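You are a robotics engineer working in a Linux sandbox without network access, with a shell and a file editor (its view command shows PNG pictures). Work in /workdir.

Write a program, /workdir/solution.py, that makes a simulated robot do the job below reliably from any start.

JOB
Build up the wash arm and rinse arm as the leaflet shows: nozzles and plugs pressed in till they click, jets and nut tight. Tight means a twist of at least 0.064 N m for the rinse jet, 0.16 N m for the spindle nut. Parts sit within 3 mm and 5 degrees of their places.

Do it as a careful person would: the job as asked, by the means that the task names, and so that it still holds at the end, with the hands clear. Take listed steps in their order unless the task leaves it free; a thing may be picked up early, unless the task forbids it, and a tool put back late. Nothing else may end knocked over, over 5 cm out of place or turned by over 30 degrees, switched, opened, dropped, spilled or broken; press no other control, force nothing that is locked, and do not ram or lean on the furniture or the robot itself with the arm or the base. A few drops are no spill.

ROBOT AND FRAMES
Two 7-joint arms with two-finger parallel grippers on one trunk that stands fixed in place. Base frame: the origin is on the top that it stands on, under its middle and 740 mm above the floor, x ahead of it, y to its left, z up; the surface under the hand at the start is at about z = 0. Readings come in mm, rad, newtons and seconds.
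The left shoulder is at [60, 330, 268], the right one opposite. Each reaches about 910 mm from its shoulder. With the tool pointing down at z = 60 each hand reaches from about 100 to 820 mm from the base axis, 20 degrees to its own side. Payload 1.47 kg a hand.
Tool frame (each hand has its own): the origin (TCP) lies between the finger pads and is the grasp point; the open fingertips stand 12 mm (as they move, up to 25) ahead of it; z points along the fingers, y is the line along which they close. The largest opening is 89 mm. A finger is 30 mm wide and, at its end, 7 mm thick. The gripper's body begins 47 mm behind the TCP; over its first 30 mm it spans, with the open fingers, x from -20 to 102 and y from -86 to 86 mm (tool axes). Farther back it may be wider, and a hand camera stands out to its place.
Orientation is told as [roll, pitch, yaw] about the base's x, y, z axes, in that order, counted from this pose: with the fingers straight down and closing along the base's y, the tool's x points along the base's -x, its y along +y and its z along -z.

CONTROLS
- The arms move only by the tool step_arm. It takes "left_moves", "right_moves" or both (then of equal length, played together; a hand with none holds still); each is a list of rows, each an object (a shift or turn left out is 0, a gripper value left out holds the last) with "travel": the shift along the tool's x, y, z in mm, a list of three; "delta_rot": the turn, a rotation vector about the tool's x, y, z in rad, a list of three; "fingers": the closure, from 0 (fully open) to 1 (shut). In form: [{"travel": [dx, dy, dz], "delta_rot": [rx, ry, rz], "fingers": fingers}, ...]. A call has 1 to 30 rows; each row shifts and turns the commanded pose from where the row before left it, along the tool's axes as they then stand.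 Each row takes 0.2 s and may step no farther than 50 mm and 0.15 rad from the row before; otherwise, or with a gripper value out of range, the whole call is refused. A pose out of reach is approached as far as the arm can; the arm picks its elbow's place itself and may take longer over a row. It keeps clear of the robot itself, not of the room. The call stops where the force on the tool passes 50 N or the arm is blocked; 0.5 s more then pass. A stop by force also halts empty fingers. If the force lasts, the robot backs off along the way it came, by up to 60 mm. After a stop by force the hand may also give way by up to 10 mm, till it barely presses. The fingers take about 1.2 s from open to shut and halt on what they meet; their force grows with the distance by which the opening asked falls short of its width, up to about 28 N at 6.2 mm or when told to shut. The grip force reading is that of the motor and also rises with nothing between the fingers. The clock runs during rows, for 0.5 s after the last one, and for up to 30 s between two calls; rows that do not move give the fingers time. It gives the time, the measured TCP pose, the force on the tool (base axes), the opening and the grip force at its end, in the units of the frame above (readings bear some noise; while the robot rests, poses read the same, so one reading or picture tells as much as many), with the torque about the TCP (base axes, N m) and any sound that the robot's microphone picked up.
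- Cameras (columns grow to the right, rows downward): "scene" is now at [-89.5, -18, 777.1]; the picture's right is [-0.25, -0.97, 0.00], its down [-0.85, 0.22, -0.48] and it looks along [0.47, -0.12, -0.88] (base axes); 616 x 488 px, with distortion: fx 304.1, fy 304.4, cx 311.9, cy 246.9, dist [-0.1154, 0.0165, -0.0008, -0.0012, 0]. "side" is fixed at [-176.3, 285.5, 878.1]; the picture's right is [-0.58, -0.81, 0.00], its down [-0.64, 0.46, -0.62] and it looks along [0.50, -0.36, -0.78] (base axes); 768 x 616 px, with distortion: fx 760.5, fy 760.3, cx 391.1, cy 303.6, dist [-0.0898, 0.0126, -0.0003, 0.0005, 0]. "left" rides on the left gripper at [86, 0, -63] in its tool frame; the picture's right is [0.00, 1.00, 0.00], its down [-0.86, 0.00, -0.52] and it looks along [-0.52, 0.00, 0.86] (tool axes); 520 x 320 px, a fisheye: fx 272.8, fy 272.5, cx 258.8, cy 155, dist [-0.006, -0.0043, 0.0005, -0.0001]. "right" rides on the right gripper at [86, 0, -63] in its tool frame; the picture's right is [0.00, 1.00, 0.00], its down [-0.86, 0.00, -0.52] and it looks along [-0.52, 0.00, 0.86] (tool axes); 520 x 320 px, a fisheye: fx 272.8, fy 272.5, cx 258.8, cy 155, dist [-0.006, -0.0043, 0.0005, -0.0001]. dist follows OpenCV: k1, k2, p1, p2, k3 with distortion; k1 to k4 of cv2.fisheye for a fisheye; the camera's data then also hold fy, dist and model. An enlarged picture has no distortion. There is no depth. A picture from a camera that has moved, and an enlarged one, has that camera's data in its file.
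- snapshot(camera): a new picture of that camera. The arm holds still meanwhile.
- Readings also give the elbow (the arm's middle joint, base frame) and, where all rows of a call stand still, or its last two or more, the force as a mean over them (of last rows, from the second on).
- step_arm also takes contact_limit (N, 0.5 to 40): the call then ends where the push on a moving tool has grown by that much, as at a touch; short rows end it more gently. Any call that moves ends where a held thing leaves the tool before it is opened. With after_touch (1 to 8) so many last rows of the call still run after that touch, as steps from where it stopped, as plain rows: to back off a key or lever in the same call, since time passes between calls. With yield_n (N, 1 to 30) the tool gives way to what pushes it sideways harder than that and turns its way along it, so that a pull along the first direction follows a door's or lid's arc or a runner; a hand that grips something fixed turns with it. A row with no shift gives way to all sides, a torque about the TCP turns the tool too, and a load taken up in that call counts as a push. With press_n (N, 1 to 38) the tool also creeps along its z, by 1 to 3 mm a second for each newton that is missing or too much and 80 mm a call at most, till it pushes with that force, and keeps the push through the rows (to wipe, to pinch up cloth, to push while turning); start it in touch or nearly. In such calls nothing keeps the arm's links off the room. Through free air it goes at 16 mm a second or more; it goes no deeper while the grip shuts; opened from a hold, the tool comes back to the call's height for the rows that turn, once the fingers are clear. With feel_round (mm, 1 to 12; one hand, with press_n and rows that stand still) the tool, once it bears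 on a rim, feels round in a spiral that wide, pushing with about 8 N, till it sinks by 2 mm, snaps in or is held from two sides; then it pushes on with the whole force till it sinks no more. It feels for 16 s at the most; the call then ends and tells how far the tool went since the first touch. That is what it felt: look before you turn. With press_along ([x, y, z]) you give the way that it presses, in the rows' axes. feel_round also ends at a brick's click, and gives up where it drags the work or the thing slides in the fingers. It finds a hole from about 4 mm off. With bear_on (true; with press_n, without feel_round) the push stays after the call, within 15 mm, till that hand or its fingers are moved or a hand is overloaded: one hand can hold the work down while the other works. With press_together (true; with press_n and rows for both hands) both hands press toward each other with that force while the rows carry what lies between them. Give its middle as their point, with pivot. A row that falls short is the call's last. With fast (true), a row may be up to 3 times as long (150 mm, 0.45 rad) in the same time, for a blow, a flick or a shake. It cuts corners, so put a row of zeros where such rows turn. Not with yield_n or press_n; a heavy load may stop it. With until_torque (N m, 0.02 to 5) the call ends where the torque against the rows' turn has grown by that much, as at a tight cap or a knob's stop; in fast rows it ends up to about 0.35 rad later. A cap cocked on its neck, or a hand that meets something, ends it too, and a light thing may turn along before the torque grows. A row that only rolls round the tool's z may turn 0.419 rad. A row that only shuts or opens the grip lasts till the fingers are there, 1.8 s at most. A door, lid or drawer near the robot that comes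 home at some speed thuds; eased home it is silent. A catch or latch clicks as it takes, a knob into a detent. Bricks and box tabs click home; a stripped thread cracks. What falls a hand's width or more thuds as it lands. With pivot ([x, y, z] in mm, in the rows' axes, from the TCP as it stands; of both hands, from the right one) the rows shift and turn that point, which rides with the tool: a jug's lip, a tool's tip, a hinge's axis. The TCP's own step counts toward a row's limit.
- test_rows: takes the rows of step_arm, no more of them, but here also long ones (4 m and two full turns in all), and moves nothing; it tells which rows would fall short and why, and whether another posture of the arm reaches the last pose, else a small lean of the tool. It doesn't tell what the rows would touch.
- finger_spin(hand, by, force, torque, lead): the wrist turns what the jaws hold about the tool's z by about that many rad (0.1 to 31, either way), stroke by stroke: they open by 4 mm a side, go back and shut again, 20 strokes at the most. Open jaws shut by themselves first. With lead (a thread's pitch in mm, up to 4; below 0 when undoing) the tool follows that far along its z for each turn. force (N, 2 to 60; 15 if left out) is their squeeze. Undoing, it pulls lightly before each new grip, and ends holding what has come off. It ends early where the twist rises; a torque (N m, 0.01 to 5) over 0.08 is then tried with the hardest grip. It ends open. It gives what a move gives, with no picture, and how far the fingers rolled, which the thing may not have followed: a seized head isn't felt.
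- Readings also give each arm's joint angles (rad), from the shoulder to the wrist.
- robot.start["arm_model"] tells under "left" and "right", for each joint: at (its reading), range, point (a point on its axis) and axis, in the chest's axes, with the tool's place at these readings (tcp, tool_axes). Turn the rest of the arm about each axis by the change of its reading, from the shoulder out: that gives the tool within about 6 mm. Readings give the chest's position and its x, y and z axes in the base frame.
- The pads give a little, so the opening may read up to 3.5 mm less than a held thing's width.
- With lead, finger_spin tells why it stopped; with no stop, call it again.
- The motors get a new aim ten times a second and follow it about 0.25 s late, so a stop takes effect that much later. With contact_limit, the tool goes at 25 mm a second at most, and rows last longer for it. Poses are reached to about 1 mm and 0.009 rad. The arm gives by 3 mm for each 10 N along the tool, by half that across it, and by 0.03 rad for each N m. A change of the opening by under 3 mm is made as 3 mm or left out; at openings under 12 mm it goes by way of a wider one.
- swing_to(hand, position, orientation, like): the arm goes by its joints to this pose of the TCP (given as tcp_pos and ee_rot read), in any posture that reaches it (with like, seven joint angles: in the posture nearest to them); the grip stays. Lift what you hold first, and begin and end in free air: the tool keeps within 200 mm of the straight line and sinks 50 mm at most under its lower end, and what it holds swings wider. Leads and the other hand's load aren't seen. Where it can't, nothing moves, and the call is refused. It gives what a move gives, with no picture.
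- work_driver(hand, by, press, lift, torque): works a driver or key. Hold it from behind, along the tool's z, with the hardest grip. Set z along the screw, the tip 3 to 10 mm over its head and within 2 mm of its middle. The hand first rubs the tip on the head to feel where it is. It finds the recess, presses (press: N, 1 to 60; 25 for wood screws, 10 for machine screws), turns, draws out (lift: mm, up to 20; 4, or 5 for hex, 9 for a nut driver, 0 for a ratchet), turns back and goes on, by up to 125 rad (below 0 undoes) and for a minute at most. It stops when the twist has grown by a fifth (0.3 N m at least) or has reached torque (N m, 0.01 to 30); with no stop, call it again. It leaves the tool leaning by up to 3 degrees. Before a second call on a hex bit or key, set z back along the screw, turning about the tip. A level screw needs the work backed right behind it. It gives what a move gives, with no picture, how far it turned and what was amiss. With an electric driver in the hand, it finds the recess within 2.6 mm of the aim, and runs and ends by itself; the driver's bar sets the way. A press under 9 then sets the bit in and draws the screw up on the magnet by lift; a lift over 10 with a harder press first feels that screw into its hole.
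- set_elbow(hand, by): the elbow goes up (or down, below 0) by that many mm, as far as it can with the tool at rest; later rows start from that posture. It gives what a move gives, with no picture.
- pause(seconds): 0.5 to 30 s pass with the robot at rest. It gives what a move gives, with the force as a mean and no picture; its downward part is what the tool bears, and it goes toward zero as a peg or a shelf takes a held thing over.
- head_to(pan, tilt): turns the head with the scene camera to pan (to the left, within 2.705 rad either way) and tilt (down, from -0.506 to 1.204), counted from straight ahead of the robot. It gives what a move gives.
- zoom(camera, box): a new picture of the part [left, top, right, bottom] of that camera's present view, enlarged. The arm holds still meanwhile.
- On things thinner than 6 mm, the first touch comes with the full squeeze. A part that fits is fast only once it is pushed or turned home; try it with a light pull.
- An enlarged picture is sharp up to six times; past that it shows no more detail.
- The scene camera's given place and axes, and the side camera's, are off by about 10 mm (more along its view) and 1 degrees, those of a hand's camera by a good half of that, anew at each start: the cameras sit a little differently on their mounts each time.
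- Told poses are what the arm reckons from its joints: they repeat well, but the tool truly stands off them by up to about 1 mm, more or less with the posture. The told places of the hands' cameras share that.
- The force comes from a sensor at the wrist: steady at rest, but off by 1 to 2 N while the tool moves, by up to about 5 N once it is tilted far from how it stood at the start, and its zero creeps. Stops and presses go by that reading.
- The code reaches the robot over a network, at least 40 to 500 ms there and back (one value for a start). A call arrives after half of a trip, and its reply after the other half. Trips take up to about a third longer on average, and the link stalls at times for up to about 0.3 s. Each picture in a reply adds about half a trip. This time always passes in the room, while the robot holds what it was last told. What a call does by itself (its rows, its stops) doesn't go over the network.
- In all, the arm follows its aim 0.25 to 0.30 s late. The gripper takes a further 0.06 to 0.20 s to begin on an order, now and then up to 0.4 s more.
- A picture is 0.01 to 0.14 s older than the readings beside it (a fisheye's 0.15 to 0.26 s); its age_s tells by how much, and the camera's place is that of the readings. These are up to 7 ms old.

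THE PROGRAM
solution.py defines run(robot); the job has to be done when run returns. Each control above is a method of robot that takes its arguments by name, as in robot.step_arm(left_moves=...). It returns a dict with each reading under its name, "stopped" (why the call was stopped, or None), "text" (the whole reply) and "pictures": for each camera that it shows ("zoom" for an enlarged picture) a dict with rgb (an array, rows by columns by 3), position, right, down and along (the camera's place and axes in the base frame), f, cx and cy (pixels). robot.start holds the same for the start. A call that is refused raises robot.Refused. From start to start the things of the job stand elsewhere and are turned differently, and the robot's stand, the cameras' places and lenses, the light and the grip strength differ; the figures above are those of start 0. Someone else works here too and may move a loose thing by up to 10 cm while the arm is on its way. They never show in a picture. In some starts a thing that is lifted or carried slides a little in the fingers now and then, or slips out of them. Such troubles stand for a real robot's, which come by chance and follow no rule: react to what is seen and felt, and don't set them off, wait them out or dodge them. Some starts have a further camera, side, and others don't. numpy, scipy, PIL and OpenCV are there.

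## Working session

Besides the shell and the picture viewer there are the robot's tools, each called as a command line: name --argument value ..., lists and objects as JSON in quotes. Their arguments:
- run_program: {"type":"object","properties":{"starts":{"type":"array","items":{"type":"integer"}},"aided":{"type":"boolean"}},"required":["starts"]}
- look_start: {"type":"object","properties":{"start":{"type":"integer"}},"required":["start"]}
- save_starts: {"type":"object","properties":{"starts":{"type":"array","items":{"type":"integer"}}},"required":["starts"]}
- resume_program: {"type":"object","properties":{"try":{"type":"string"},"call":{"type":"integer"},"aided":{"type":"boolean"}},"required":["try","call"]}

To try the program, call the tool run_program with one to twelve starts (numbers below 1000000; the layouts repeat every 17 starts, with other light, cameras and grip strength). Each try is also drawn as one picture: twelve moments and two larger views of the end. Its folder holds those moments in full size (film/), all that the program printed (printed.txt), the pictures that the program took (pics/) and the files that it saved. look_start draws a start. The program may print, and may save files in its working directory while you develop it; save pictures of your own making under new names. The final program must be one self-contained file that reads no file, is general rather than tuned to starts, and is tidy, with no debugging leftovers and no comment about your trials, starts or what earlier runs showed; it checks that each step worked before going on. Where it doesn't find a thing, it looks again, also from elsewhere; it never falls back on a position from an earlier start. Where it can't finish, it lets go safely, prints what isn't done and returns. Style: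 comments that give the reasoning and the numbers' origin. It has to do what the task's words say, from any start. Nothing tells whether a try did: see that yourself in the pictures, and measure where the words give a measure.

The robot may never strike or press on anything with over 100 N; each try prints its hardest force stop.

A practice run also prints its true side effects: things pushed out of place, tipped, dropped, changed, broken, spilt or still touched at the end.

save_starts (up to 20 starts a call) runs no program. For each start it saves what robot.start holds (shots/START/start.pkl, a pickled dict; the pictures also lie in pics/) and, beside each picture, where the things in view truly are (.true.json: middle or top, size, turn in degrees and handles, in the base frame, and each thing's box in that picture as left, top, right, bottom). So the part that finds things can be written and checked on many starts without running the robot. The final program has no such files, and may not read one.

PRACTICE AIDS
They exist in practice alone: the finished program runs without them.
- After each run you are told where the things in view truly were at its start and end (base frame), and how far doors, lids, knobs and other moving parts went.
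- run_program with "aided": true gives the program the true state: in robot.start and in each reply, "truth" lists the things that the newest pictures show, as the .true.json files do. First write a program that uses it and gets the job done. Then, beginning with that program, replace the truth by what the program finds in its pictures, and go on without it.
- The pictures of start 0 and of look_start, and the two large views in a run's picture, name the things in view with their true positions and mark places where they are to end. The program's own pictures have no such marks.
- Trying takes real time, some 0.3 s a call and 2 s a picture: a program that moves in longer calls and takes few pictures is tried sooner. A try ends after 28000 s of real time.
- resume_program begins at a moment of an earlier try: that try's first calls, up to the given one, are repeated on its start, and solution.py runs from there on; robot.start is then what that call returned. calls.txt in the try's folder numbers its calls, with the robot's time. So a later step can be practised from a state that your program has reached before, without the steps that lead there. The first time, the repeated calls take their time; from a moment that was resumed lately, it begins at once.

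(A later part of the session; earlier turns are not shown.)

View /tmp/mos0.png

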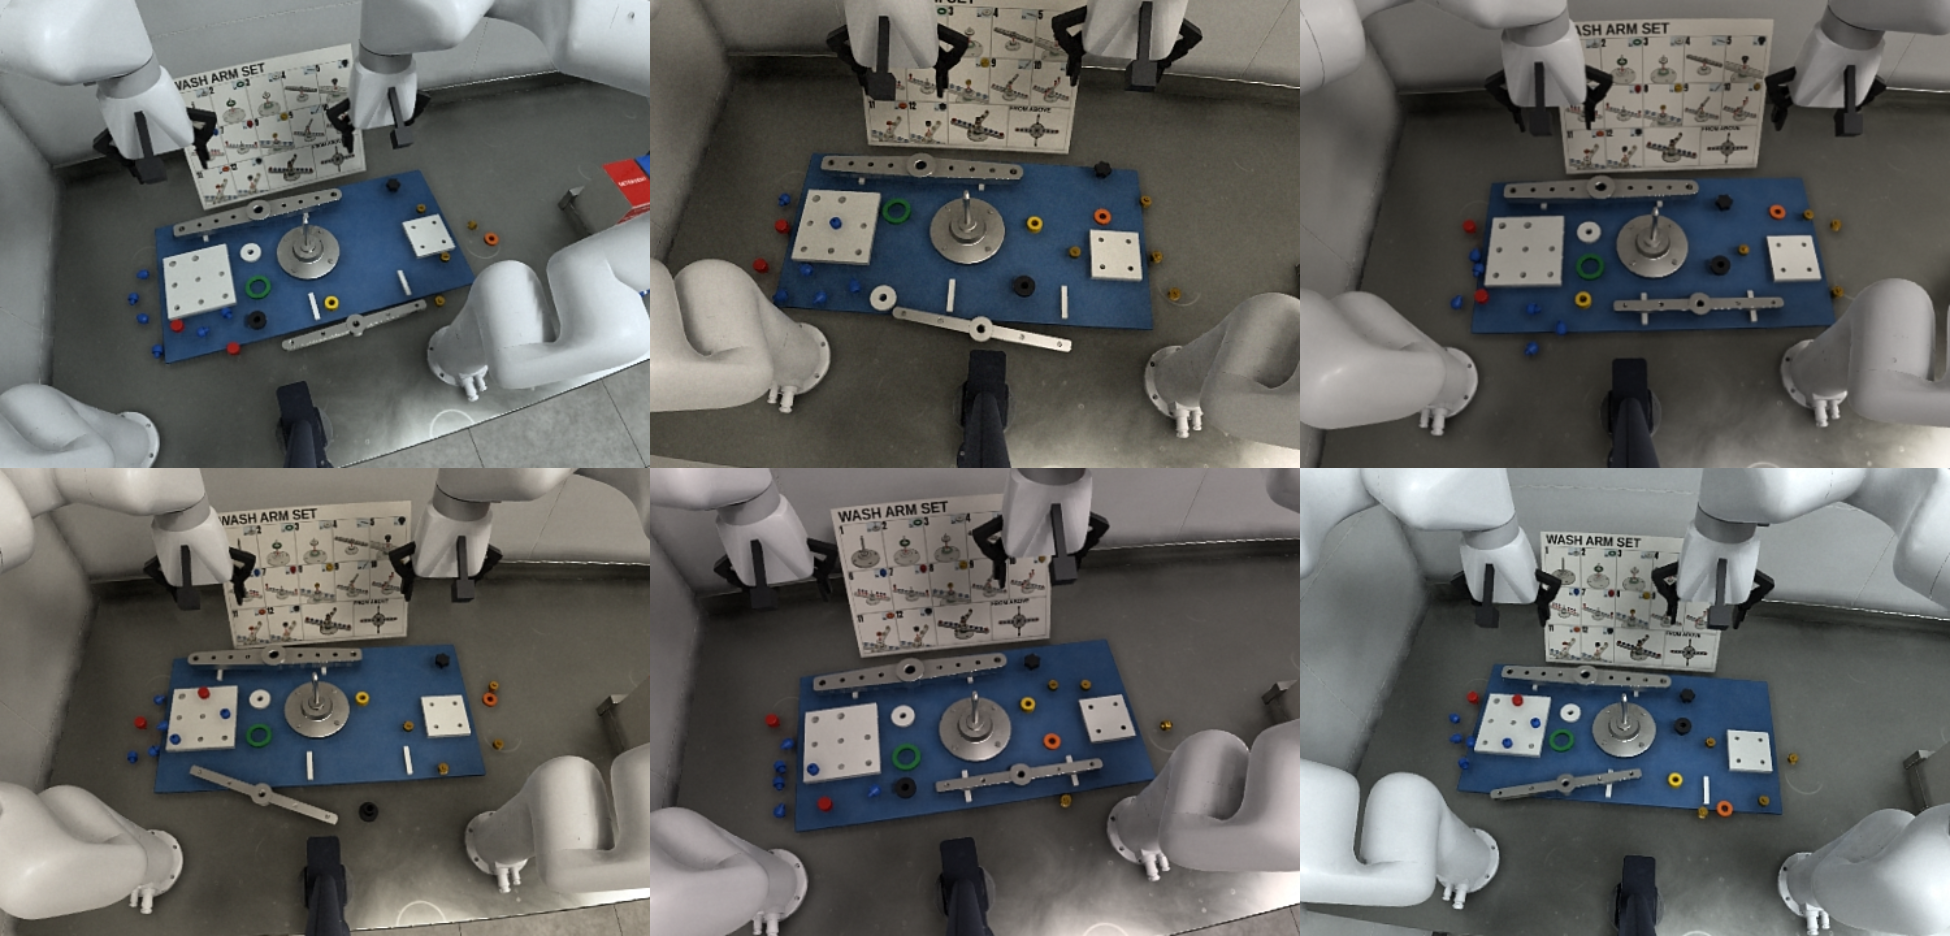

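View /tmp/mos1.png

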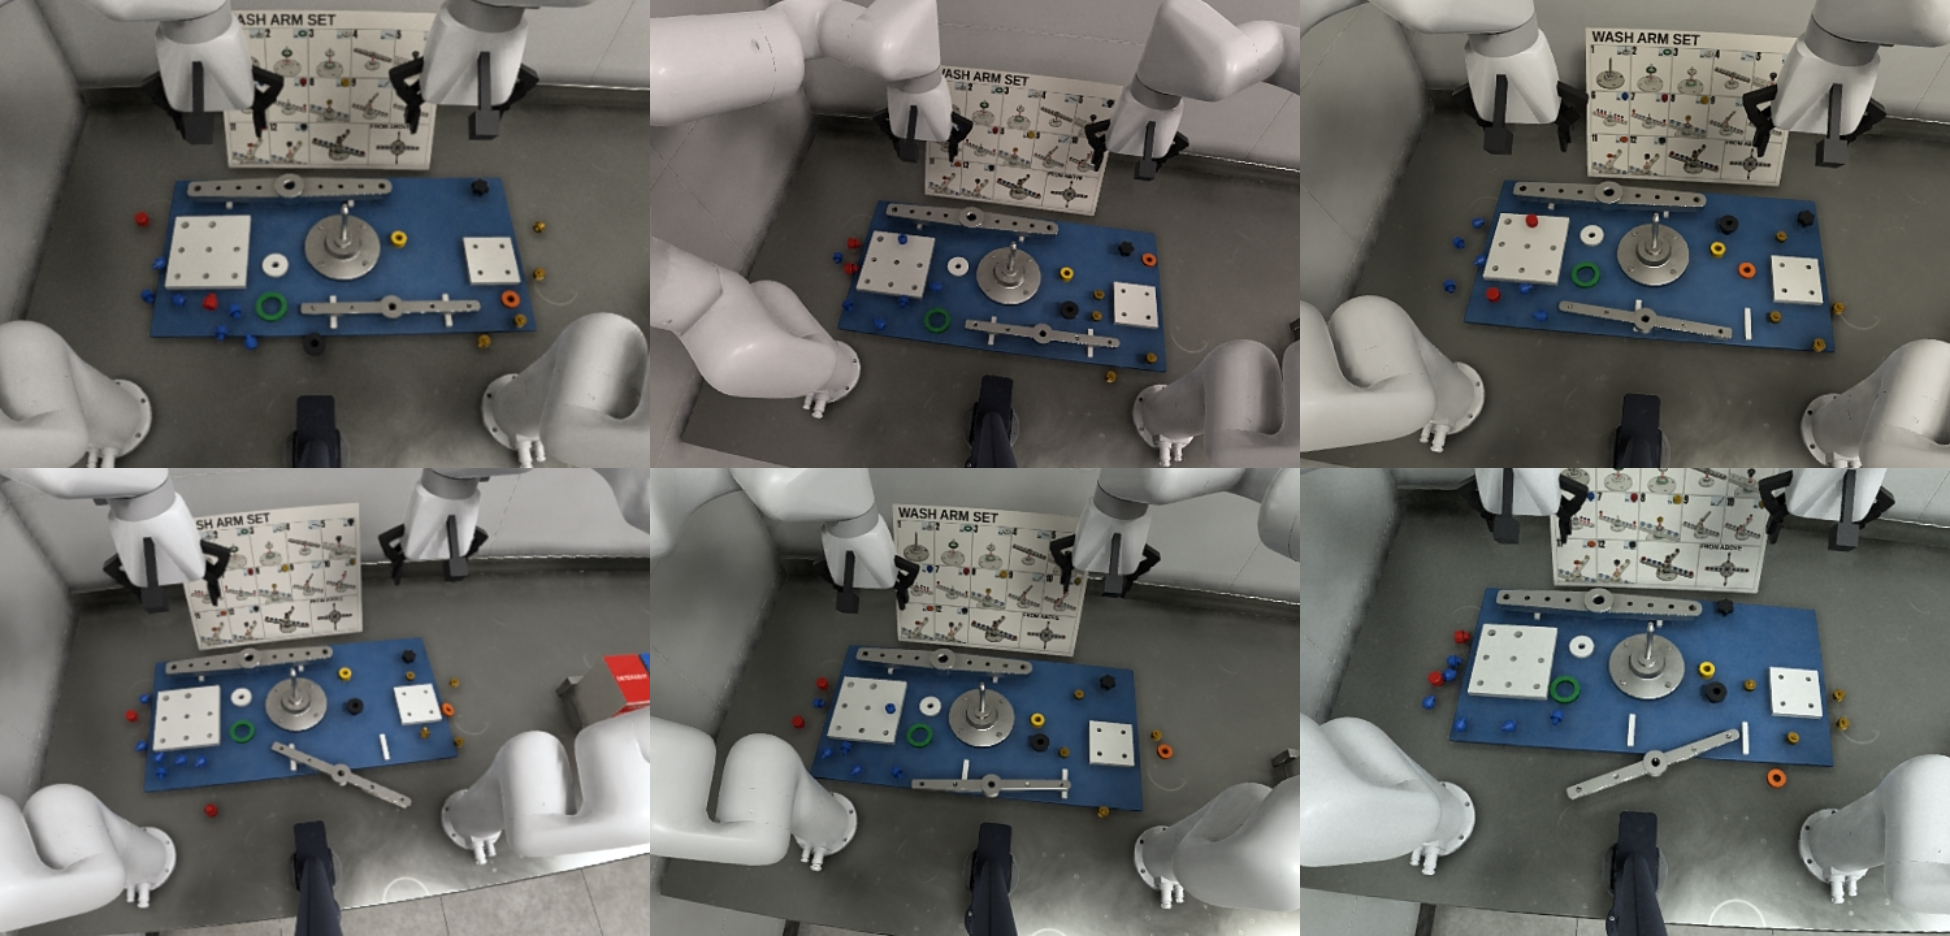

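View /tmp/mos2.png

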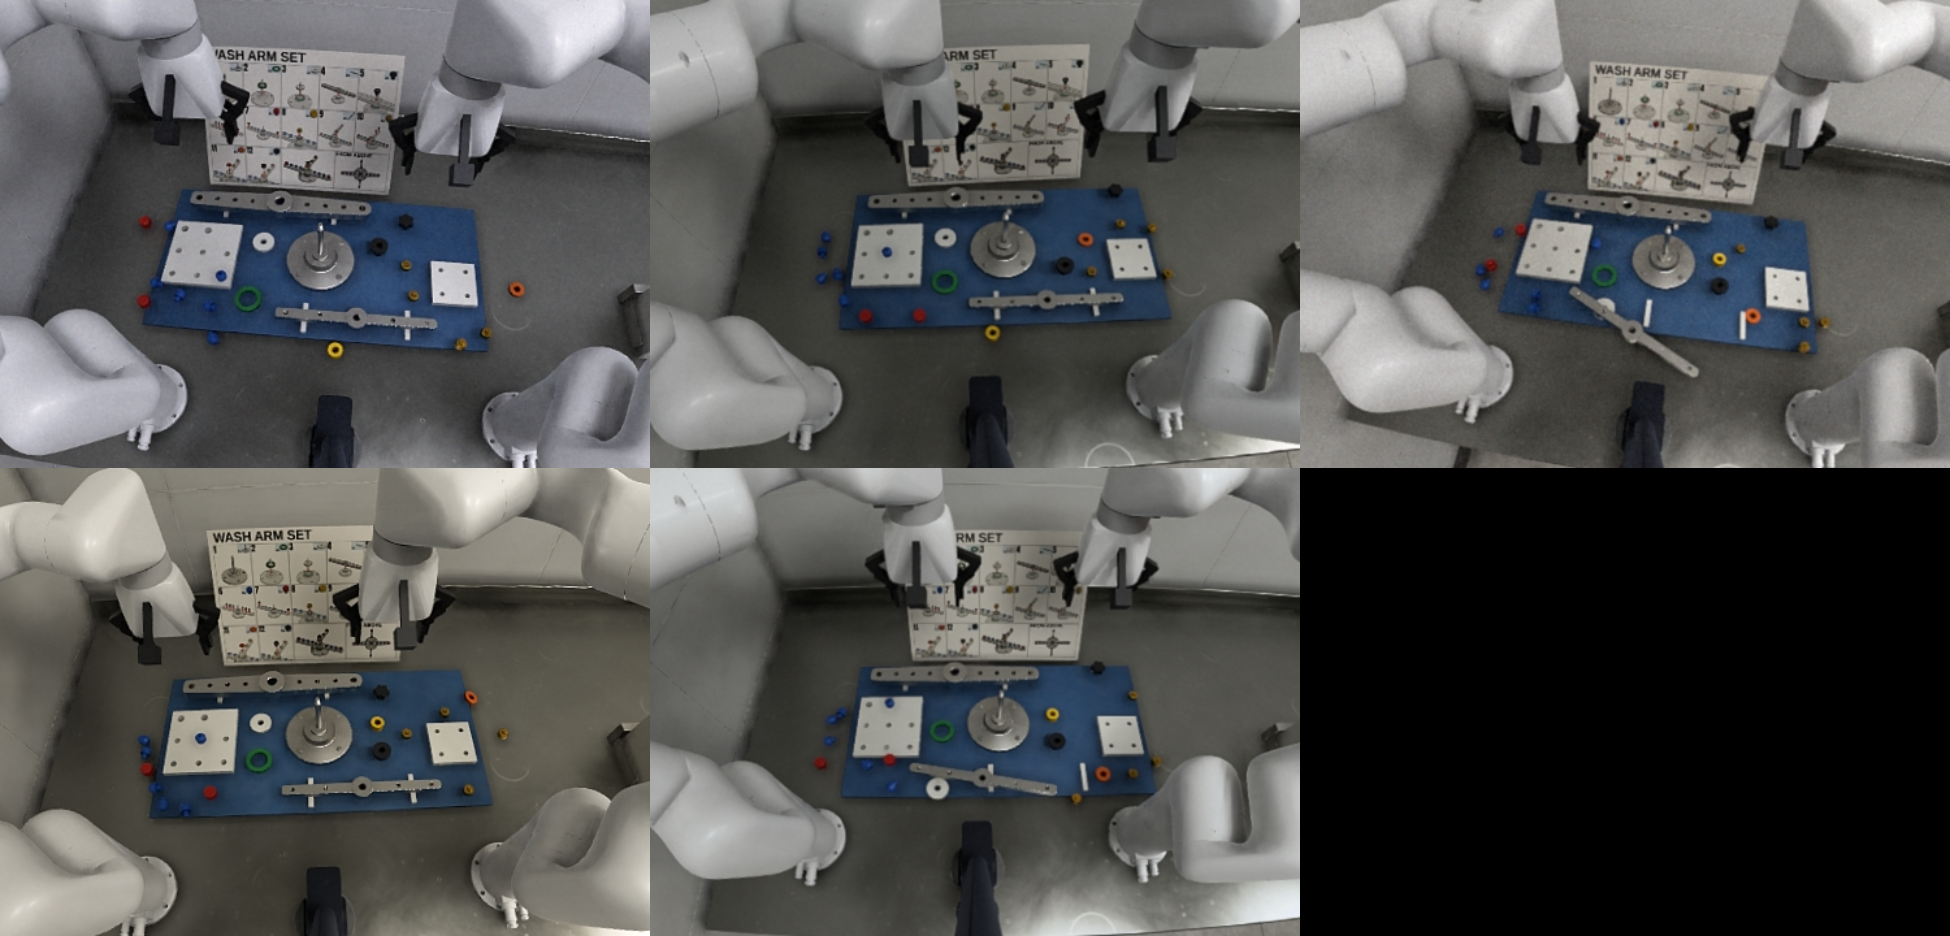

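```bash
cd /workdir; cat > /tmp/t.py <<'E'
import pickle,json,glob,numpy as np
for i in range(17):
    th={}
    for f in glob.glob(f'shots/{i}/pics/*.true.json'):
        for t in json.load(open(f))['things']:
            th[(t['name'],tuple(t['centre']))]=t
    s=pickle.load(open(f'shots/{i}/start.pkl','rb'))
    print('---',i,s['left_tcp_pos'],s['right_tcp_pos'],s['head pan, tilt'],s['chest position'],len(th))
    if i>=4:
      print('; '.join('%s %d,%d,%d y%d t%d'%(t['name'].split()[-2][:4]+t['name'].split()[-1][:3],*t['centre'],t['yaw'],t['tilt']) for k,t in sorted(th.items())))
E
python3 /tmp/t.py
```

```text
--- 0 [380.5, 92.4, 340.6] [395.3, -240.4, 291.7] [-0.25, 1.066] [-0.0, 0.1, 267.9] 16
--- 1 [368.7, 132.8, 326.5] [368.2, -133.5, 360.4] [0.066, 1.129] [0.2, -0.2, 267.9] 16
--- 2 [378.0, 101.4, 300.1] [372.4, -274.9, 301.8] [0.002, 1.114] [0.0, -0.1, 267.9] 16
--- 3 [432.5, 163.6, 293.3] [413.6, -205.8, 302.1] [-0.052, 1.093] [-0.0, 0.2, 267.8] 16
--- 4 [420.8, 193.0, 300.6] [359.2, -156.2, 346.9] [-0.148, 1.103] [-0.1, -0.1, 268.2] 16
armman 304,-63,77 y175 t0; bearbus 195,79,24 y-104 t0; endplu 188,227,21 y34 t0; endplu 383,339,13 y105 t0; rinsarm 190,-130,25 y-90 t0; sealrin 265,75,12 y90 t0; spacsle 340,-175,16 y90 t0; thruwas 355,75,12 y90 t0; topwas 255,-206,12 y-107 t0; washarm 445,50,29 y-90 t0; washnoz 193,317,11 y-24 t90; washnoz 203,140,19 y161 t90; washnoz 247,322,11 y-173 t90; washnoz 260,250,23 y90 t0; washnoz 280,320,10 y119 t90; washnoz 329,310,11 y118 t90
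--- 5 [399.2, 233.6, 314.1] [385.0, -72.1, 349.7] [0.077, 1.058] [0.1, -0.2, 268.0] 16
armman 370,50,77 y-90 t0; bearbus 378,-78,24 y22 t0; endplu 420,298,23 y90 t0; endplu 427,410,13 y-116 t0; rinsarm 226,157,22 y103 t2; sealrin 333,184,12 y-157 t0; spacsle 255,-65,16 y121 t0; thruwas 405,175,12 y90 t0; topwas 202,-167,12 y149 t0; washarm 495,150,29 y-90 t0; washnoz 256,384,18 y-53 t90; washnoz 310,298,23 y90 t0; washnoz 311,383,18 y-71 t90; washnoz 319,423,11 y107 t90; washnoz 365,246,23 y90 t0; washnoz 372,443,11 y61 t90
--- 6 [374.2, 117.8, 325.2] [350.4, -174.5, 354.3] [-0.028, 1.07] [-0.0, 0.0, 268.2] 16
armman 370,-50,77 y-90 t0; bearbus 177,3,16 y30 t0; endplu 260,184,21 y-100 t90; endplu 438,339,13 y136 t0; rinsarm 240,-130,25 y-90 t0; sealrin 252,78,12 y17 t0; spacsle 384,-156,16 y9 t0; thruwas 334,74,12 y177 t0; topwas 258,-349,12 y79 t0; washarm 495,50,29 y-90 t0; washnoz 189,112,11 y142 t99; washnoz 202,161,18 y-93 t90; washnoz 241,140,18 y-67 t90; washnoz 264,243,18 y-24 t90; washnoz 274,302,11 y-141 t90; washnoz 337,290,18 y-141 t90
--- 7 [426.1, 180.4, 256.8] [427.8, -175.9, 275.0] [0.133, 1.059] [0.0, 0.1, 268.1] 16
armman 320,0,77 y-90 t0; bearbus 247,-131,24 y173 t0; endplu 289,346,14 y-176 t99; endplu 355,360,12 y4 t90; rinsarm 190,-80,25 y-90 t0; sealrin 196,135,12 y34 t0; spacsle 340,-125,16 y90 t0; thruwas 328,113,12 y-4 t0; topwas 407,-316,12 y105 t0; washarm 445,100,29 y-90 t0; washnoz 169,251,19 y-24 t90; washnoz 198,325,19 y-39 t90; washnoz 225,212,19 y94 t90; washnoz 269,152,19 y-2 t90; washnoz 312,387,11 y-168 t90; washnoz 373,247,23 y52 t0
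--- 8 [348.0, 178.6, 331.8] [349.2, -177.4, 346.0] [0.099, 1.054] [0.0, 0.1, 267.9] 16
armman 370,0,77 y-90 t0; bearbus 442,-145,24 y123 t0; endplu 251,288,21 y-167 t0; endplu 420,248,23 y90 t0; rinsarm 226,6,24 y86 t3; sealrin 315,125,12 y90 t0; spacsle 390,-125,16 y90 t0; thruwas 405,125,12 y90 t0; topwas 351,-182,12 y163 t0; washarm 495,100,29 y-90 t0; washnoz 221,196,19 y-1 t90; washnoz 267,384,11 y-148 t90; washnoz 274,232,19 y25 t90; washnoz 324,336,18 y40 t90; washnoz 366,392,11 y-123 t90; washnoz 419,365,11 y-56 t90
--- 9 [361.3, 151.5, 361.4] [399.4, -233.1, 337.0] [-0.11, 1.107] [0.1, -0.1, 268.1] 16
armman 370,0,77 y-90 t0; bearbus 337,-129,24 y45 t0; endplu 144,195,13 y-104 t180; endplu 384,379,13 y60 t0; rinsarm 186,-75,18 y-120 t4; sealrin 315,125,12 y90 t0; spacsle 437,-122,16 y-107 t0; thruwas 405,125,12 y90 t0; topwas 316,-345,10 y43 t24; washarm 495,100,29 y-90 t0; washnoz 233,299,19 y-93 t90; washnoz 249,216,19 y39 t90; washnoz 258,260,18 y25 t90; washnoz 272,307,19 y-131 t90; washnoz 307,354,10 y38 t90; washnoz 433,355,11 y-47 t90
--- 10 [394.5, 242.6, 269.9] [444.8, -126.5, 290.8] [0.11, 1.114] [0.0, -0.0, 268.1] 16
armman 320,50,77 y-90 t0; bearbus 265,-75,24 y90 t0; endplu 266,444,13 y83 t0; endplu 368,418,13 y-2 t0; rinsarm 167,15,25 y-84 t0; sealrin 265,175,12 y90 t0; spacsle 324,-69,16 y0 t0; thruwas 337,164,12 y140 t0; topwas 286,-346,4 y-95 t0; washarm 445,150,29 y-90 t0; washnoz 171,290,19 y150 t90; washnoz 175,204,19 y-141 t90; washnoz 200,361,19 y157 t90; washnoz 217,323,19 y-178 t90; washnoz 315,246,23 y90 t0; washnoz 321,414,11 y-91 t90
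--- 11 [425.5, 180.1, 275.6] [416.3, -202.7, 311.5] [0.093, 1.178] [-0.1, -0.0, 268.0] 16
armman 370,0,77 y-90 t0; bearbus 315,-125,24 y90 t0; endplu 314,387,13 y-48 t0; endplu 413,359,12 y-172 t90; rinsarm 181,-24,15 y-66 t5; sealrin 311,145,12 y89 t0; spacsle 369,-111,16 y-132 t0; thruwas 405,125,12 y90 t0; topwas 172,-235,4 y-165 t0; washarm 495,100,29 y-90 t0; washnoz 227,320,19 y68 t90; washnoz 229,235,18 y25 t90; washnoz 252,152,18 y79 t90; washnoz 270,391,11 y-23 t90; washnoz 330,366,10 y-155 t58; washnoz 359,363,11 y-82 t90
--- 12 [397.8, 236.2, 330.2] [370.0, -128.4, 319.6] [0.082, 1.065] [0.1, -0.2, 268.0] 16
armman 370,50,77 y-90 t0; bearbus 402,-69,24 y-138 t0; endplu 240,389,21 y63 t0; endplu 432,445,13 y-119 t0; rinsarm 240,-30,25 y-90 t0; sealrin 270,186,12 y-79 t0; spacsle 179,6,8 y-131 t0; thruwas 405,175,12 y90 t0; topwas 340,-364,4 y-4 t0; washarm 495,150,29 y-90 t0; washnoz 184,242,10 y127 t90; washnoz 244,256,19 y163 t90; washnoz 261,323,18 y72 t90; washnoz 285,377,18 y-7 t90; washnoz 310,246,23 y90 t0; washnoz 427,385,18 y-150 t90
--- 13 [383.5, 80.5, 301.1] [332.2, -207.4, 358.4] [-0.023, 1.063] [-0.1, -0.1, 267.9] 16
armman 370,-50,77 y-90 t0; bearbus 315,-175,24 y90 t0; endplu 216,123,21 y26 t0; endplu 218,230,21 y129 t0; rinsarm 240,-130,25 y-90 t0; sealrin 296,75,12 y32 t0; spacsle 181,-19,8 y89 t0; thruwas 405,75,12 y90 t0; topwas 390,-235,12 y90 t0; washarm 495,50,29 y-90 t0; washnoz 258,282,19 y111 t90; washnoz 315,340,11 y-38 t90; washnoz 322,305,13 y74 t132; washnoz 365,199,23 y-76 t0; washnoz 378,349,11 y-166 t90; washnoz 420,347,11 y15 t90
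--- 14 [407.5, 217.8, 276.7] [434.8, -156.8, 297.1] [0.145, 1.054] [0.0, -0.1, 268.2] 16
armman 370,0,77 y-90 t0; bearbus 315,-125,24 y90 t0; endplu 307,387,13 y83 t180; endplu 400,339,21 y65 t0; rinsarm 193,47,20 y-116 t5; sealrin 315,125,12 y90 t0; spacsle 390,-125,16 y90 t0; thruwas 237,113,12 y169 t0; topwas 264,-201,12 y-11 t0; washarm 495,100,29 y-90 t0; washnoz 214,257,19 y-10 t90; washnoz 245,259,19 y163 t90; washnoz 257,384,10 y-106 t90; washnoz 291,408,10 y109 t90; washnoz 393,158,19 y-95 t90; washnoz 394,397,11 y146 t90
--- 15 [402.9, 227.9, 266.3] [375.2, -113.5, 309.2] [-0.019, 1.042] [0.0, 0.1, 267.9] 16
armman 370,0,77 y-90 t0; bearbus 315,-125,24 y90 t0; endplu 241,215,21 y111 t0; endplu 300,355,13 y-149 t0; rinsarm 240,-80,25 y-90 t0; sealrin 315,125,12 y90 t0; spacsle 390,-125,16 y90 t0; thruwas 405,125,12 y90 t0; topwas 454,-345,10 y-88 t24; washarm 495,100,29 y-90 t0; washnoz 210,263,19 y-81 t90; washnoz 224,310,19 y42 t90; washnoz 259,330,19 y0 t90; washnoz 343,369,11 y170 t90; washnoz 365,248,23 y90 t0; washnoz 375,379,10 y-26 t90
--- 16 [384.0, 77.3, 332.7] [412.7, -210.4, 305.1] [-0.005, 1.094] [-0.0, 0.0, 267.9] 16
armman 320,-50,77 y-90 t0; bearbus 265,-175,24 y90 t0; endplu 223,341,13 y85 t0; endplu 227,186,21 y53 t0; rinsarm 183,-12,25 y80 t0; sealrin 302,77,12 y-87 t0; spacsle 340,-175,16 y90 t0; thruwas 167,82,12 y-105 t0; topwas 195,-273,12 y-130 t0; washarm 445,50,29 y-90 t0; washnoz 171,177,19 y42 t90; washnoz 220,238,19 y73 t90; washnoz 282,332,11 y-61 t90; washnoz 335,339,10 y-154 t90; washnoz 353,317,10 y77 t90; washnoz 370,200,23 y3 t0
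```

```bash
mkdir -p /workdir/dev; cd /workdir; cat > dev/base0.py <<'E'
import numpy as np, cv2, pickle, time
from scipy.spatial.transform import Rotation as Rot
R0=np.diag([-1.,1,-1])
def rmat(rpy): return Rot.from_euler('xyz',rpy).as_matrix()@R0
class B:
    def __init__(s,robot):
        s.r=robot; s.last=robot.start
    def pose(s,h): return np.array(s.last[h+'_tcp_pos'],float), rmat(s.last[h+'_ee_rot'])
    def rows(s,h,p,R,step=45,rstep=0.14,n=None):
        p0,Ra=s.pose(h); rv=Rot.from_matrix(Ra.T@R).as_rotvec()
        n=n or max(1,int(np.ceil(max(np.linalg.norm(p-p0)/step,np.linalg.norm(rv)/rstep))))
        out=[];Rc=Ra
        for i in range(n):
            out.append(dict(travel=list(map(float,Rc.T@(p-p0)/n)),delta_rot=list(map(float,rv/n))))
            Rc=Rc@Rot.from_rotvec(rv/n).as_matrix()
        return out
    def go(s,h,p,rpy=(0,0,0),fingers=None,step=45,**kw):
        R=rmat(rpy) if np.shape(rpy)==(3,) else rpy
        rows=s.rows(h,np.array(p,float),R,step)
        if fingers is not None:
            for r in rows: r['fingers']=fingers
        for i in range(0,len(rows),30):
            s.last=s.r.step_arm(**{h+'_moves':rows[i:i+30]},**kw)
        return s.last
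E
cat dev/base0.py > solution.py; cat >> solution.py <<'E'
def run(robot):
    b=B(robot)
    t=time.time()
    r=b.go('left',[330,380,300]); print(r['text']); print(r.keys(), r['pictures'].keys(), time.time()-t)
    r=b.go('right',[330,-380,300]); print(r['text'])
    r=robot.snapshot(camera='scene'); print(r['text']); print({k:v for k,v in r['pictures']['scene'].items() if k!='rgb'})
    r=robot.zoom(camera='scene',box=[180,60,360,215]); print(r['text']); print({k:(v if k!='rgb' else v.shape) for k,v in r['pictures']['zoom'].items()})
    r=robot.zoom(camera='side',box=[90,0,430,300]); print(r['text'])
    r=robot.zoom(camera='scene',box=[150,220,270,330])
    # read the leaflet by the hand
    r=b.go('right',[480,-30,230],(0,-0.5,0))
    r=robot.snapshot(camera='right')
    print(r['text'])
    for box in ([130,0,260,100],[260,0,390,100],[130,100,260,200],[260,100,390,200]):
        r=robot.zoom(camera='right',box=box); print({k:(v if k!='rgb' else v.shape) for k,v in r['pictures']['zoom'].items()})
    print(time.time()-t)
E
```

```text
(no output)
```

run_program --starts '[0]' --aided true

```text
start 0: the program ran to its end; ended at 8 s after 12 calls; force stops 0; side effects: none; picture: runs/002_start0/film.png
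truly, at the start (base frame, mm): arm manifold middle [370.0, -100.0, 77.0], turned -90.0 degrees; seal ring middle [315.0, 25.0, 12.0], turned 90.0 degrees; thrust washer middle [405.0, 25.0, 12.0], turned 90.0 degrees; wash arm middle [496.0, -14.0, 29.0], turned -90.0 degrees; bearing bush middle [232.0, 39.0, 24.0], turned 179.0 degrees; spacer sleeve middle [234.0, -116.0, 16.0], turned -29.0 degrees; rinse arm middle [178.0, -152.0, 9.0], turned 92.0 degrees; top washer middle [294.0, -523.0, 4.0], turned -58.0 degrees; wash nozzle middle [229.0, 252.0, 11.0], turned 171.0 degrees; wash nozzle middle [243.0, 152.0, 19.0], turned 9.0 degrees; wash nozzle middle [269.0, 99.0, 19.0], turned -69.0 degrees; wash nozzle middle [310.0, 279.0, 11.0], turned 55.0 degrees; wash nozzle middle [362.0, 297.0, 11.0], turned 164.0 degrees; wash nozzle middle [418.0, 273.0, 11.0], turned 90.0 degrees; end plug middle [192.0, 98.0, 13.0], turned -68.0 degrees; end plug middle [266.0, 201.0, 21.0], turned -86.0 degrees
truly, at the end (base frame, mm): arm manifold middle [370.0, -100.0, 77.0], turned -90.0 degrees; seal ring middle [315.0, 25.0, 12.0], turned 90.0 degrees; thrust washer middle [405.0, 25.0, 12.0], turned 90.0 degrees; wash arm middle [496.0, -14.0, 29.0], turned -90.0 degrees; bearing bush middle [232.0, 39.0, 24.0], turned 179.0 degrees; spacer sleeve middle [234.0, -116.0, 16.0], turned -29.0 degrees; rinse arm middle [178.0, -152.0, 9.0], turned 92.0 degrees; top washer middle [294.0, -523.0, 4.0], turned -58.0 degrees; wash nozzle middle [229.0, 252.0, 11.0], turned 171.0 degrees; wash nozzle middle [243.0, 152.0, 19.0], turned 9.0 degrees; wash nozzle middle [269.0, 99.0, 19.0], turned -69.0 degrees; wash nozzle middle [310.0, 279.0, 11.0], turned 55.0 degrees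; wash nozzle middle [362.0, 297.0, 11.0], turned 164.0 degrees; wash nozzle middle [418.0, 273.0, 11.0], turned 90.0 degrees; end plug middle [192.0, 98.0, 13.0], turned -68.0 degrees; end plug middle [266.0, 201.0, 21.0], turned -86.0 degrees
, -0.005]
left_contact_force: [0.0, -0.2, 0.0]
left_torque: [0.03, 0.0, 0.0]
left_gripper_width: 88.7
left_gripper_force: 0.0
left_joint angles: [0.688, -0.396, -0.12, 2.129, -0.049, 1.407, -2.562]
left_elbow: [14.2, 376.1, 559.0]
right_tcp_pos: [329.7, -380.2, 299.8]
right_ee_rot: [0.004, -0.004, 0.0]
right_contact_force: [0.5, -0.2, -0.2]
right_torque: [0.01, 0.09, 0.01]
right_gripper_width: 88.7
right_gripper_force: 0.2
right_joint angles: [1.009, -1.107, -0.698, 2.388, -0.62, 1.709, -2.594]
right_elbow: [-41.0, -554.0, 434.9]
right joints allow a turn about the tool's z of: [6.283, -1.396]
chest position: [-0.0, 0.1, 267.9]
chest axes: [[1.0, -0.0001, 0.0], [0.0001, 1.0, 0.0], [0.0, 0.0, 1.0]]
head pan, tilt: [-0.25, 1.066]
hardest press of base, trunk or arm so far: 42 N
stops so far: 1
taken
{'position': array([-89.6, -18. , 777.1]), 'right': array([-0.2474, -0.9689,  0.    ]), 'down': array([-0.848 ,  0.2165, -0.4838]), 'along': array([ 0.4688, -0.1197, -0.8752]), 'f': 304.1, 'cx': 311.9, 'cy': 246.9, 'fy': 304.4, 'dist': array([-0.1154,  0.0165, -0.0008, -0.0012,  0.    ]), 'model': 'radial', 'age_s': 0.086}
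2.91 times; it has an f, cx and cy of its own
{'position': array([-89.5, -17.9, 777.1]), 'right': array([-0.2473, -0.9689,  0.    ]), 'down': array([-0.848 ,  0.2164, -0.4838]), 'along': array([ 0.4688, -0.1196, -0.8752]), 'f': 884.9, 'cx': 439.1, 'cy': 580.7, 'age_s': 0.081, 'rgb': (488, 616, 3)}
1.99 times; it has an f, cx and cy of its own
taken
{'position': array([374.1, -29. , 242.2]), 'right': array([ 0.0029,  1.    , -0.0054]), 'down': array([0.5069, 0.0032, 0.862 ]), 'along': array([ 0.862 , -0.0052, -0.5069]), 'f': 879.6, 'cx': 515.6, 'cy': 660.4, 'age_s': 0.254, 'rgb': (520, 520, 3)}
{'position': array([374.1, -29.2, 242.2]), 'right': array([ 0.0029,  1.    , -0.0051]), 'down': array([0.5068, 0.0029, 0.862 ]), 'along': array([ 0.862 , -0.005 , -0.5068]), 'f': 874.0, 'cx': -4.0, 'cy': 659.1, 'age_s': 0.262, 'rgb': (520, 520, 3)}
{'position': array([374.1, -29.2, 242.2]), 'right': array([ 0.0028,  1.    , -0.0049]), 'down': array([0.5068, 0.0028, 0.862 ]), 'along': array([ 0.862 , -0.0049, -0.5068]), 'f': 992.1, 'cx': 515.5, 'cy': 280.2, 'age_s': 0.256, 'rgb': (520, 520, 3)}
{'position': array([374.1, -29.2, 242.3]), 'right': array([ 0.0028,  1.    , -0.0049]), 'down': array([0.5068, 0.0028, 0.862 ]), 'along': array([ 0.862 , -0.0048, -0.5068]), 'f': 986.7, 'cx': -4.4, 'cy': 280.3, 'age_s': 0.26, 'rgb': (520, 520, 3)}
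7.680812358856201
```

```bash
cd /workdir; ls runs/002_start0 runs/002_start0/*/; cat runs/002_start0/calls.txt; head -40 runs/002_start0/printed.txt
```

```text
runs/002_start0:
calls.txt
film
film.png
pics
printed.txt
solution.py

runs/002_start0/film/:
00_0s.png
01_0s.png
02_0s.png
03_4s.png
04_4s.png
05_4s.png
06_4s.png
07_4s.png
08_4s.png
09_8s.png
10_8s.png
11_8s.png

runs/002_start0/pics/:
000_left.json
000_left.png
000_right.json
000_right.png
000_scene.json
000_scene.png
000_side.json
000_side.png
003_scene.json
003_scene.png
004_zoom.json
004_zoom.png
005_zoom.json
005_zoom.png
006_zoom.json
006_zoom.png
008_right.json
008_right.png
009_zoom.json
009_zoom.png
010_zoom.json
010_zoom.png
011_zoom.json
011_zoom.png
012_zoom.json
012_zoom.png
1 2.0 s step_arm
2 3.5 s step_arm
3 3.7 s snapshot
4 4.0 s zoom
5 4.2 s zoom
6 4.5 s zoom
7 7.1 s step_arm
8 7.2 s snapshot
9 7.5 s zoom
10 7.7 s zoom
11 8.0 s zoom
12 8.2 s zoom
time_s: 2.0
left_tcp_pos: [371.9, 144.2, 331.3]
left_ee_rot: [0.002, 0.002, -0.005]
left_contact_force: [0.0, -0.1, 0.0]
left_torque: [0.01, 0.01, 0.0]
left_gripper_width: 88.7
left_gripper_force: 0.1
left_joint angles: [0.686, -0.394, -0.119, 2.129, -0.047, 1.407, -2.562]
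left_elbow: [14.2, 376.1, 559.0]
right_tcp_pos: [395.3, -240.4, 291.7]
right_ee_rot: [0.0, -0.002, 0.0]
right_contact_force: [0.0, -0.1, -0.2]
right_torque: [0.02, 0.0, 0.0]
right_gripper_width: 88.7
right_gripper_force: 0.1
right_joint angles: [1.318, -0.71, -0.791, 2.26, -0.487, 1.442, -2.409]
right_elbow: [55.2, -497.0, 513.8]
left joints allow a turn about the tool's z of: [0.524, -6.283]
the left forearm leant on something, up to 67 N
chest position: [-0.0, 0.1, 267.9]
chest axes: [[1.0, 0.0, 0.0], [0.0, 1.0, 0.0], [0.0, 0.0, 1.0]]
head pan, tilt: [-0.25, 1.066]
hardest press of base, trunk or arm so far: 42 N
stops so far: 1
stopped in row 3 (left hand): the arm was blocked (forearm on something outside); the commanded pose is now the measured one
dict_keys(['stopped', 'text', 'time_s', 'left_tcp_pos', 'left_ee_rot', 'left_contact_force', 'left_torque', 'left_gripper_width', 'left_gripper_force', 'left_joint angles', 'left_elbow', 'right_tcp_pos', 'right_ee_rot', 'right_contact_force', 'right_torque', 'right_gripper_width', 'right_gripper_force', 'right_joint angles', 'right_elbow', "left joints allow a turn about the tool's z of", 'the left forearm leant on something, up to 67 N', 'chest position', 'chest axes', 'head pan, tilt', 'hardest press of base, trunk or arm so far', 'stops so far', 'stopped in row 3 (left hand)', 'truth', 'pictures']) dict_keys([]) 0.9234898090362549
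time_s: 3.5
left_tcp_pos: [371.8, 144.1, 331.3]
left_ee_rot: [0.002, 0.0, -0.005]
left_contact_force: [0.0, -0.2, 0.0]
left_torque: [0.03, 0.0, 0.0]
left_gripper_width: 88.7
left_gripper_force: 0.0
left_joint angles: [0.688, -0.396, -0.12, 2.129, -0.049, 1.407, -2.562]
left_elbow: [14.2, 376.1, 559.0]
right_tcp_pos: [329.7, -380.2, 299.8]
right_ee_rot: [0.004, -0.004, 0.0]
right_contact_force: [0.5, -0.2, -0.2]
right_torque: [0.01, 0.09, 0.01]
right_gripper_width: 88.7
```

View /workdir/runs/002_start0/film.png

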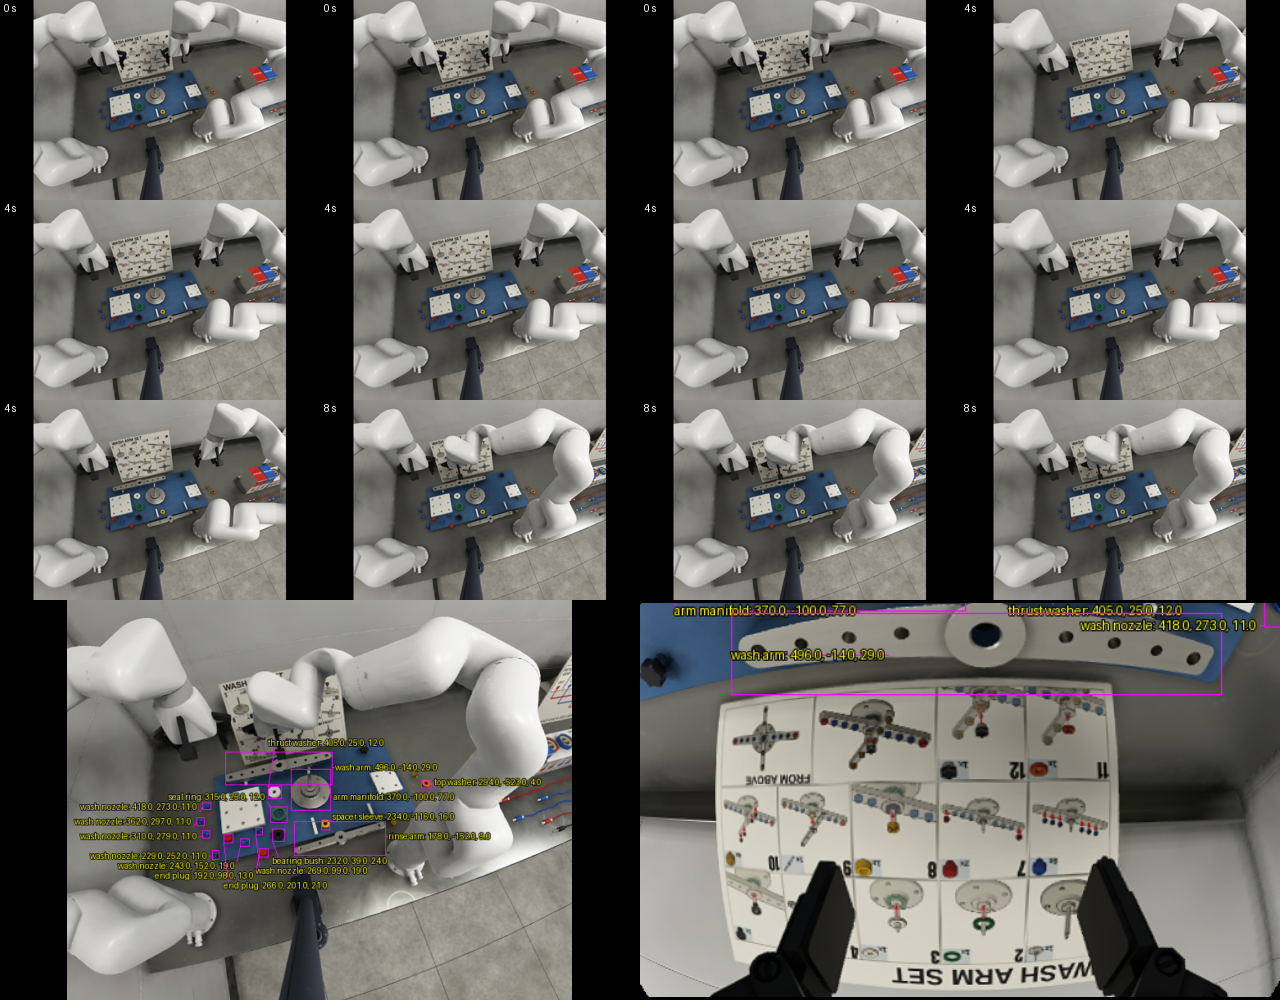

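```bash
cd /workdir; python3 -c "
import cv2,numpy as np
p='runs/002_start0/pics/'
a=[cv2.imread(p+'%03d_zoom.png'%i) for i in (9,10,11,12)]
m=np.vstack([np.hstack(a[:2]),np.hstack(a[2:])])[::-1,::-1]
cv2.imwrite('/tmp/a.png',cv2.resize(m,None,fx=1.5,fy=1.5,interpolation=cv2.INTER_CUBIC))
a=[cv2.imread(p+'%03d_zoom.png'%i) for i in (4,6)]
cv2.imwrite('/tmp/b.png',cv2.resize(np.hstack(a),None,fx=1.5,fy=1.5,interpolation=cv2.INTER_CUBIC))
"
```

```text
(no output)
```

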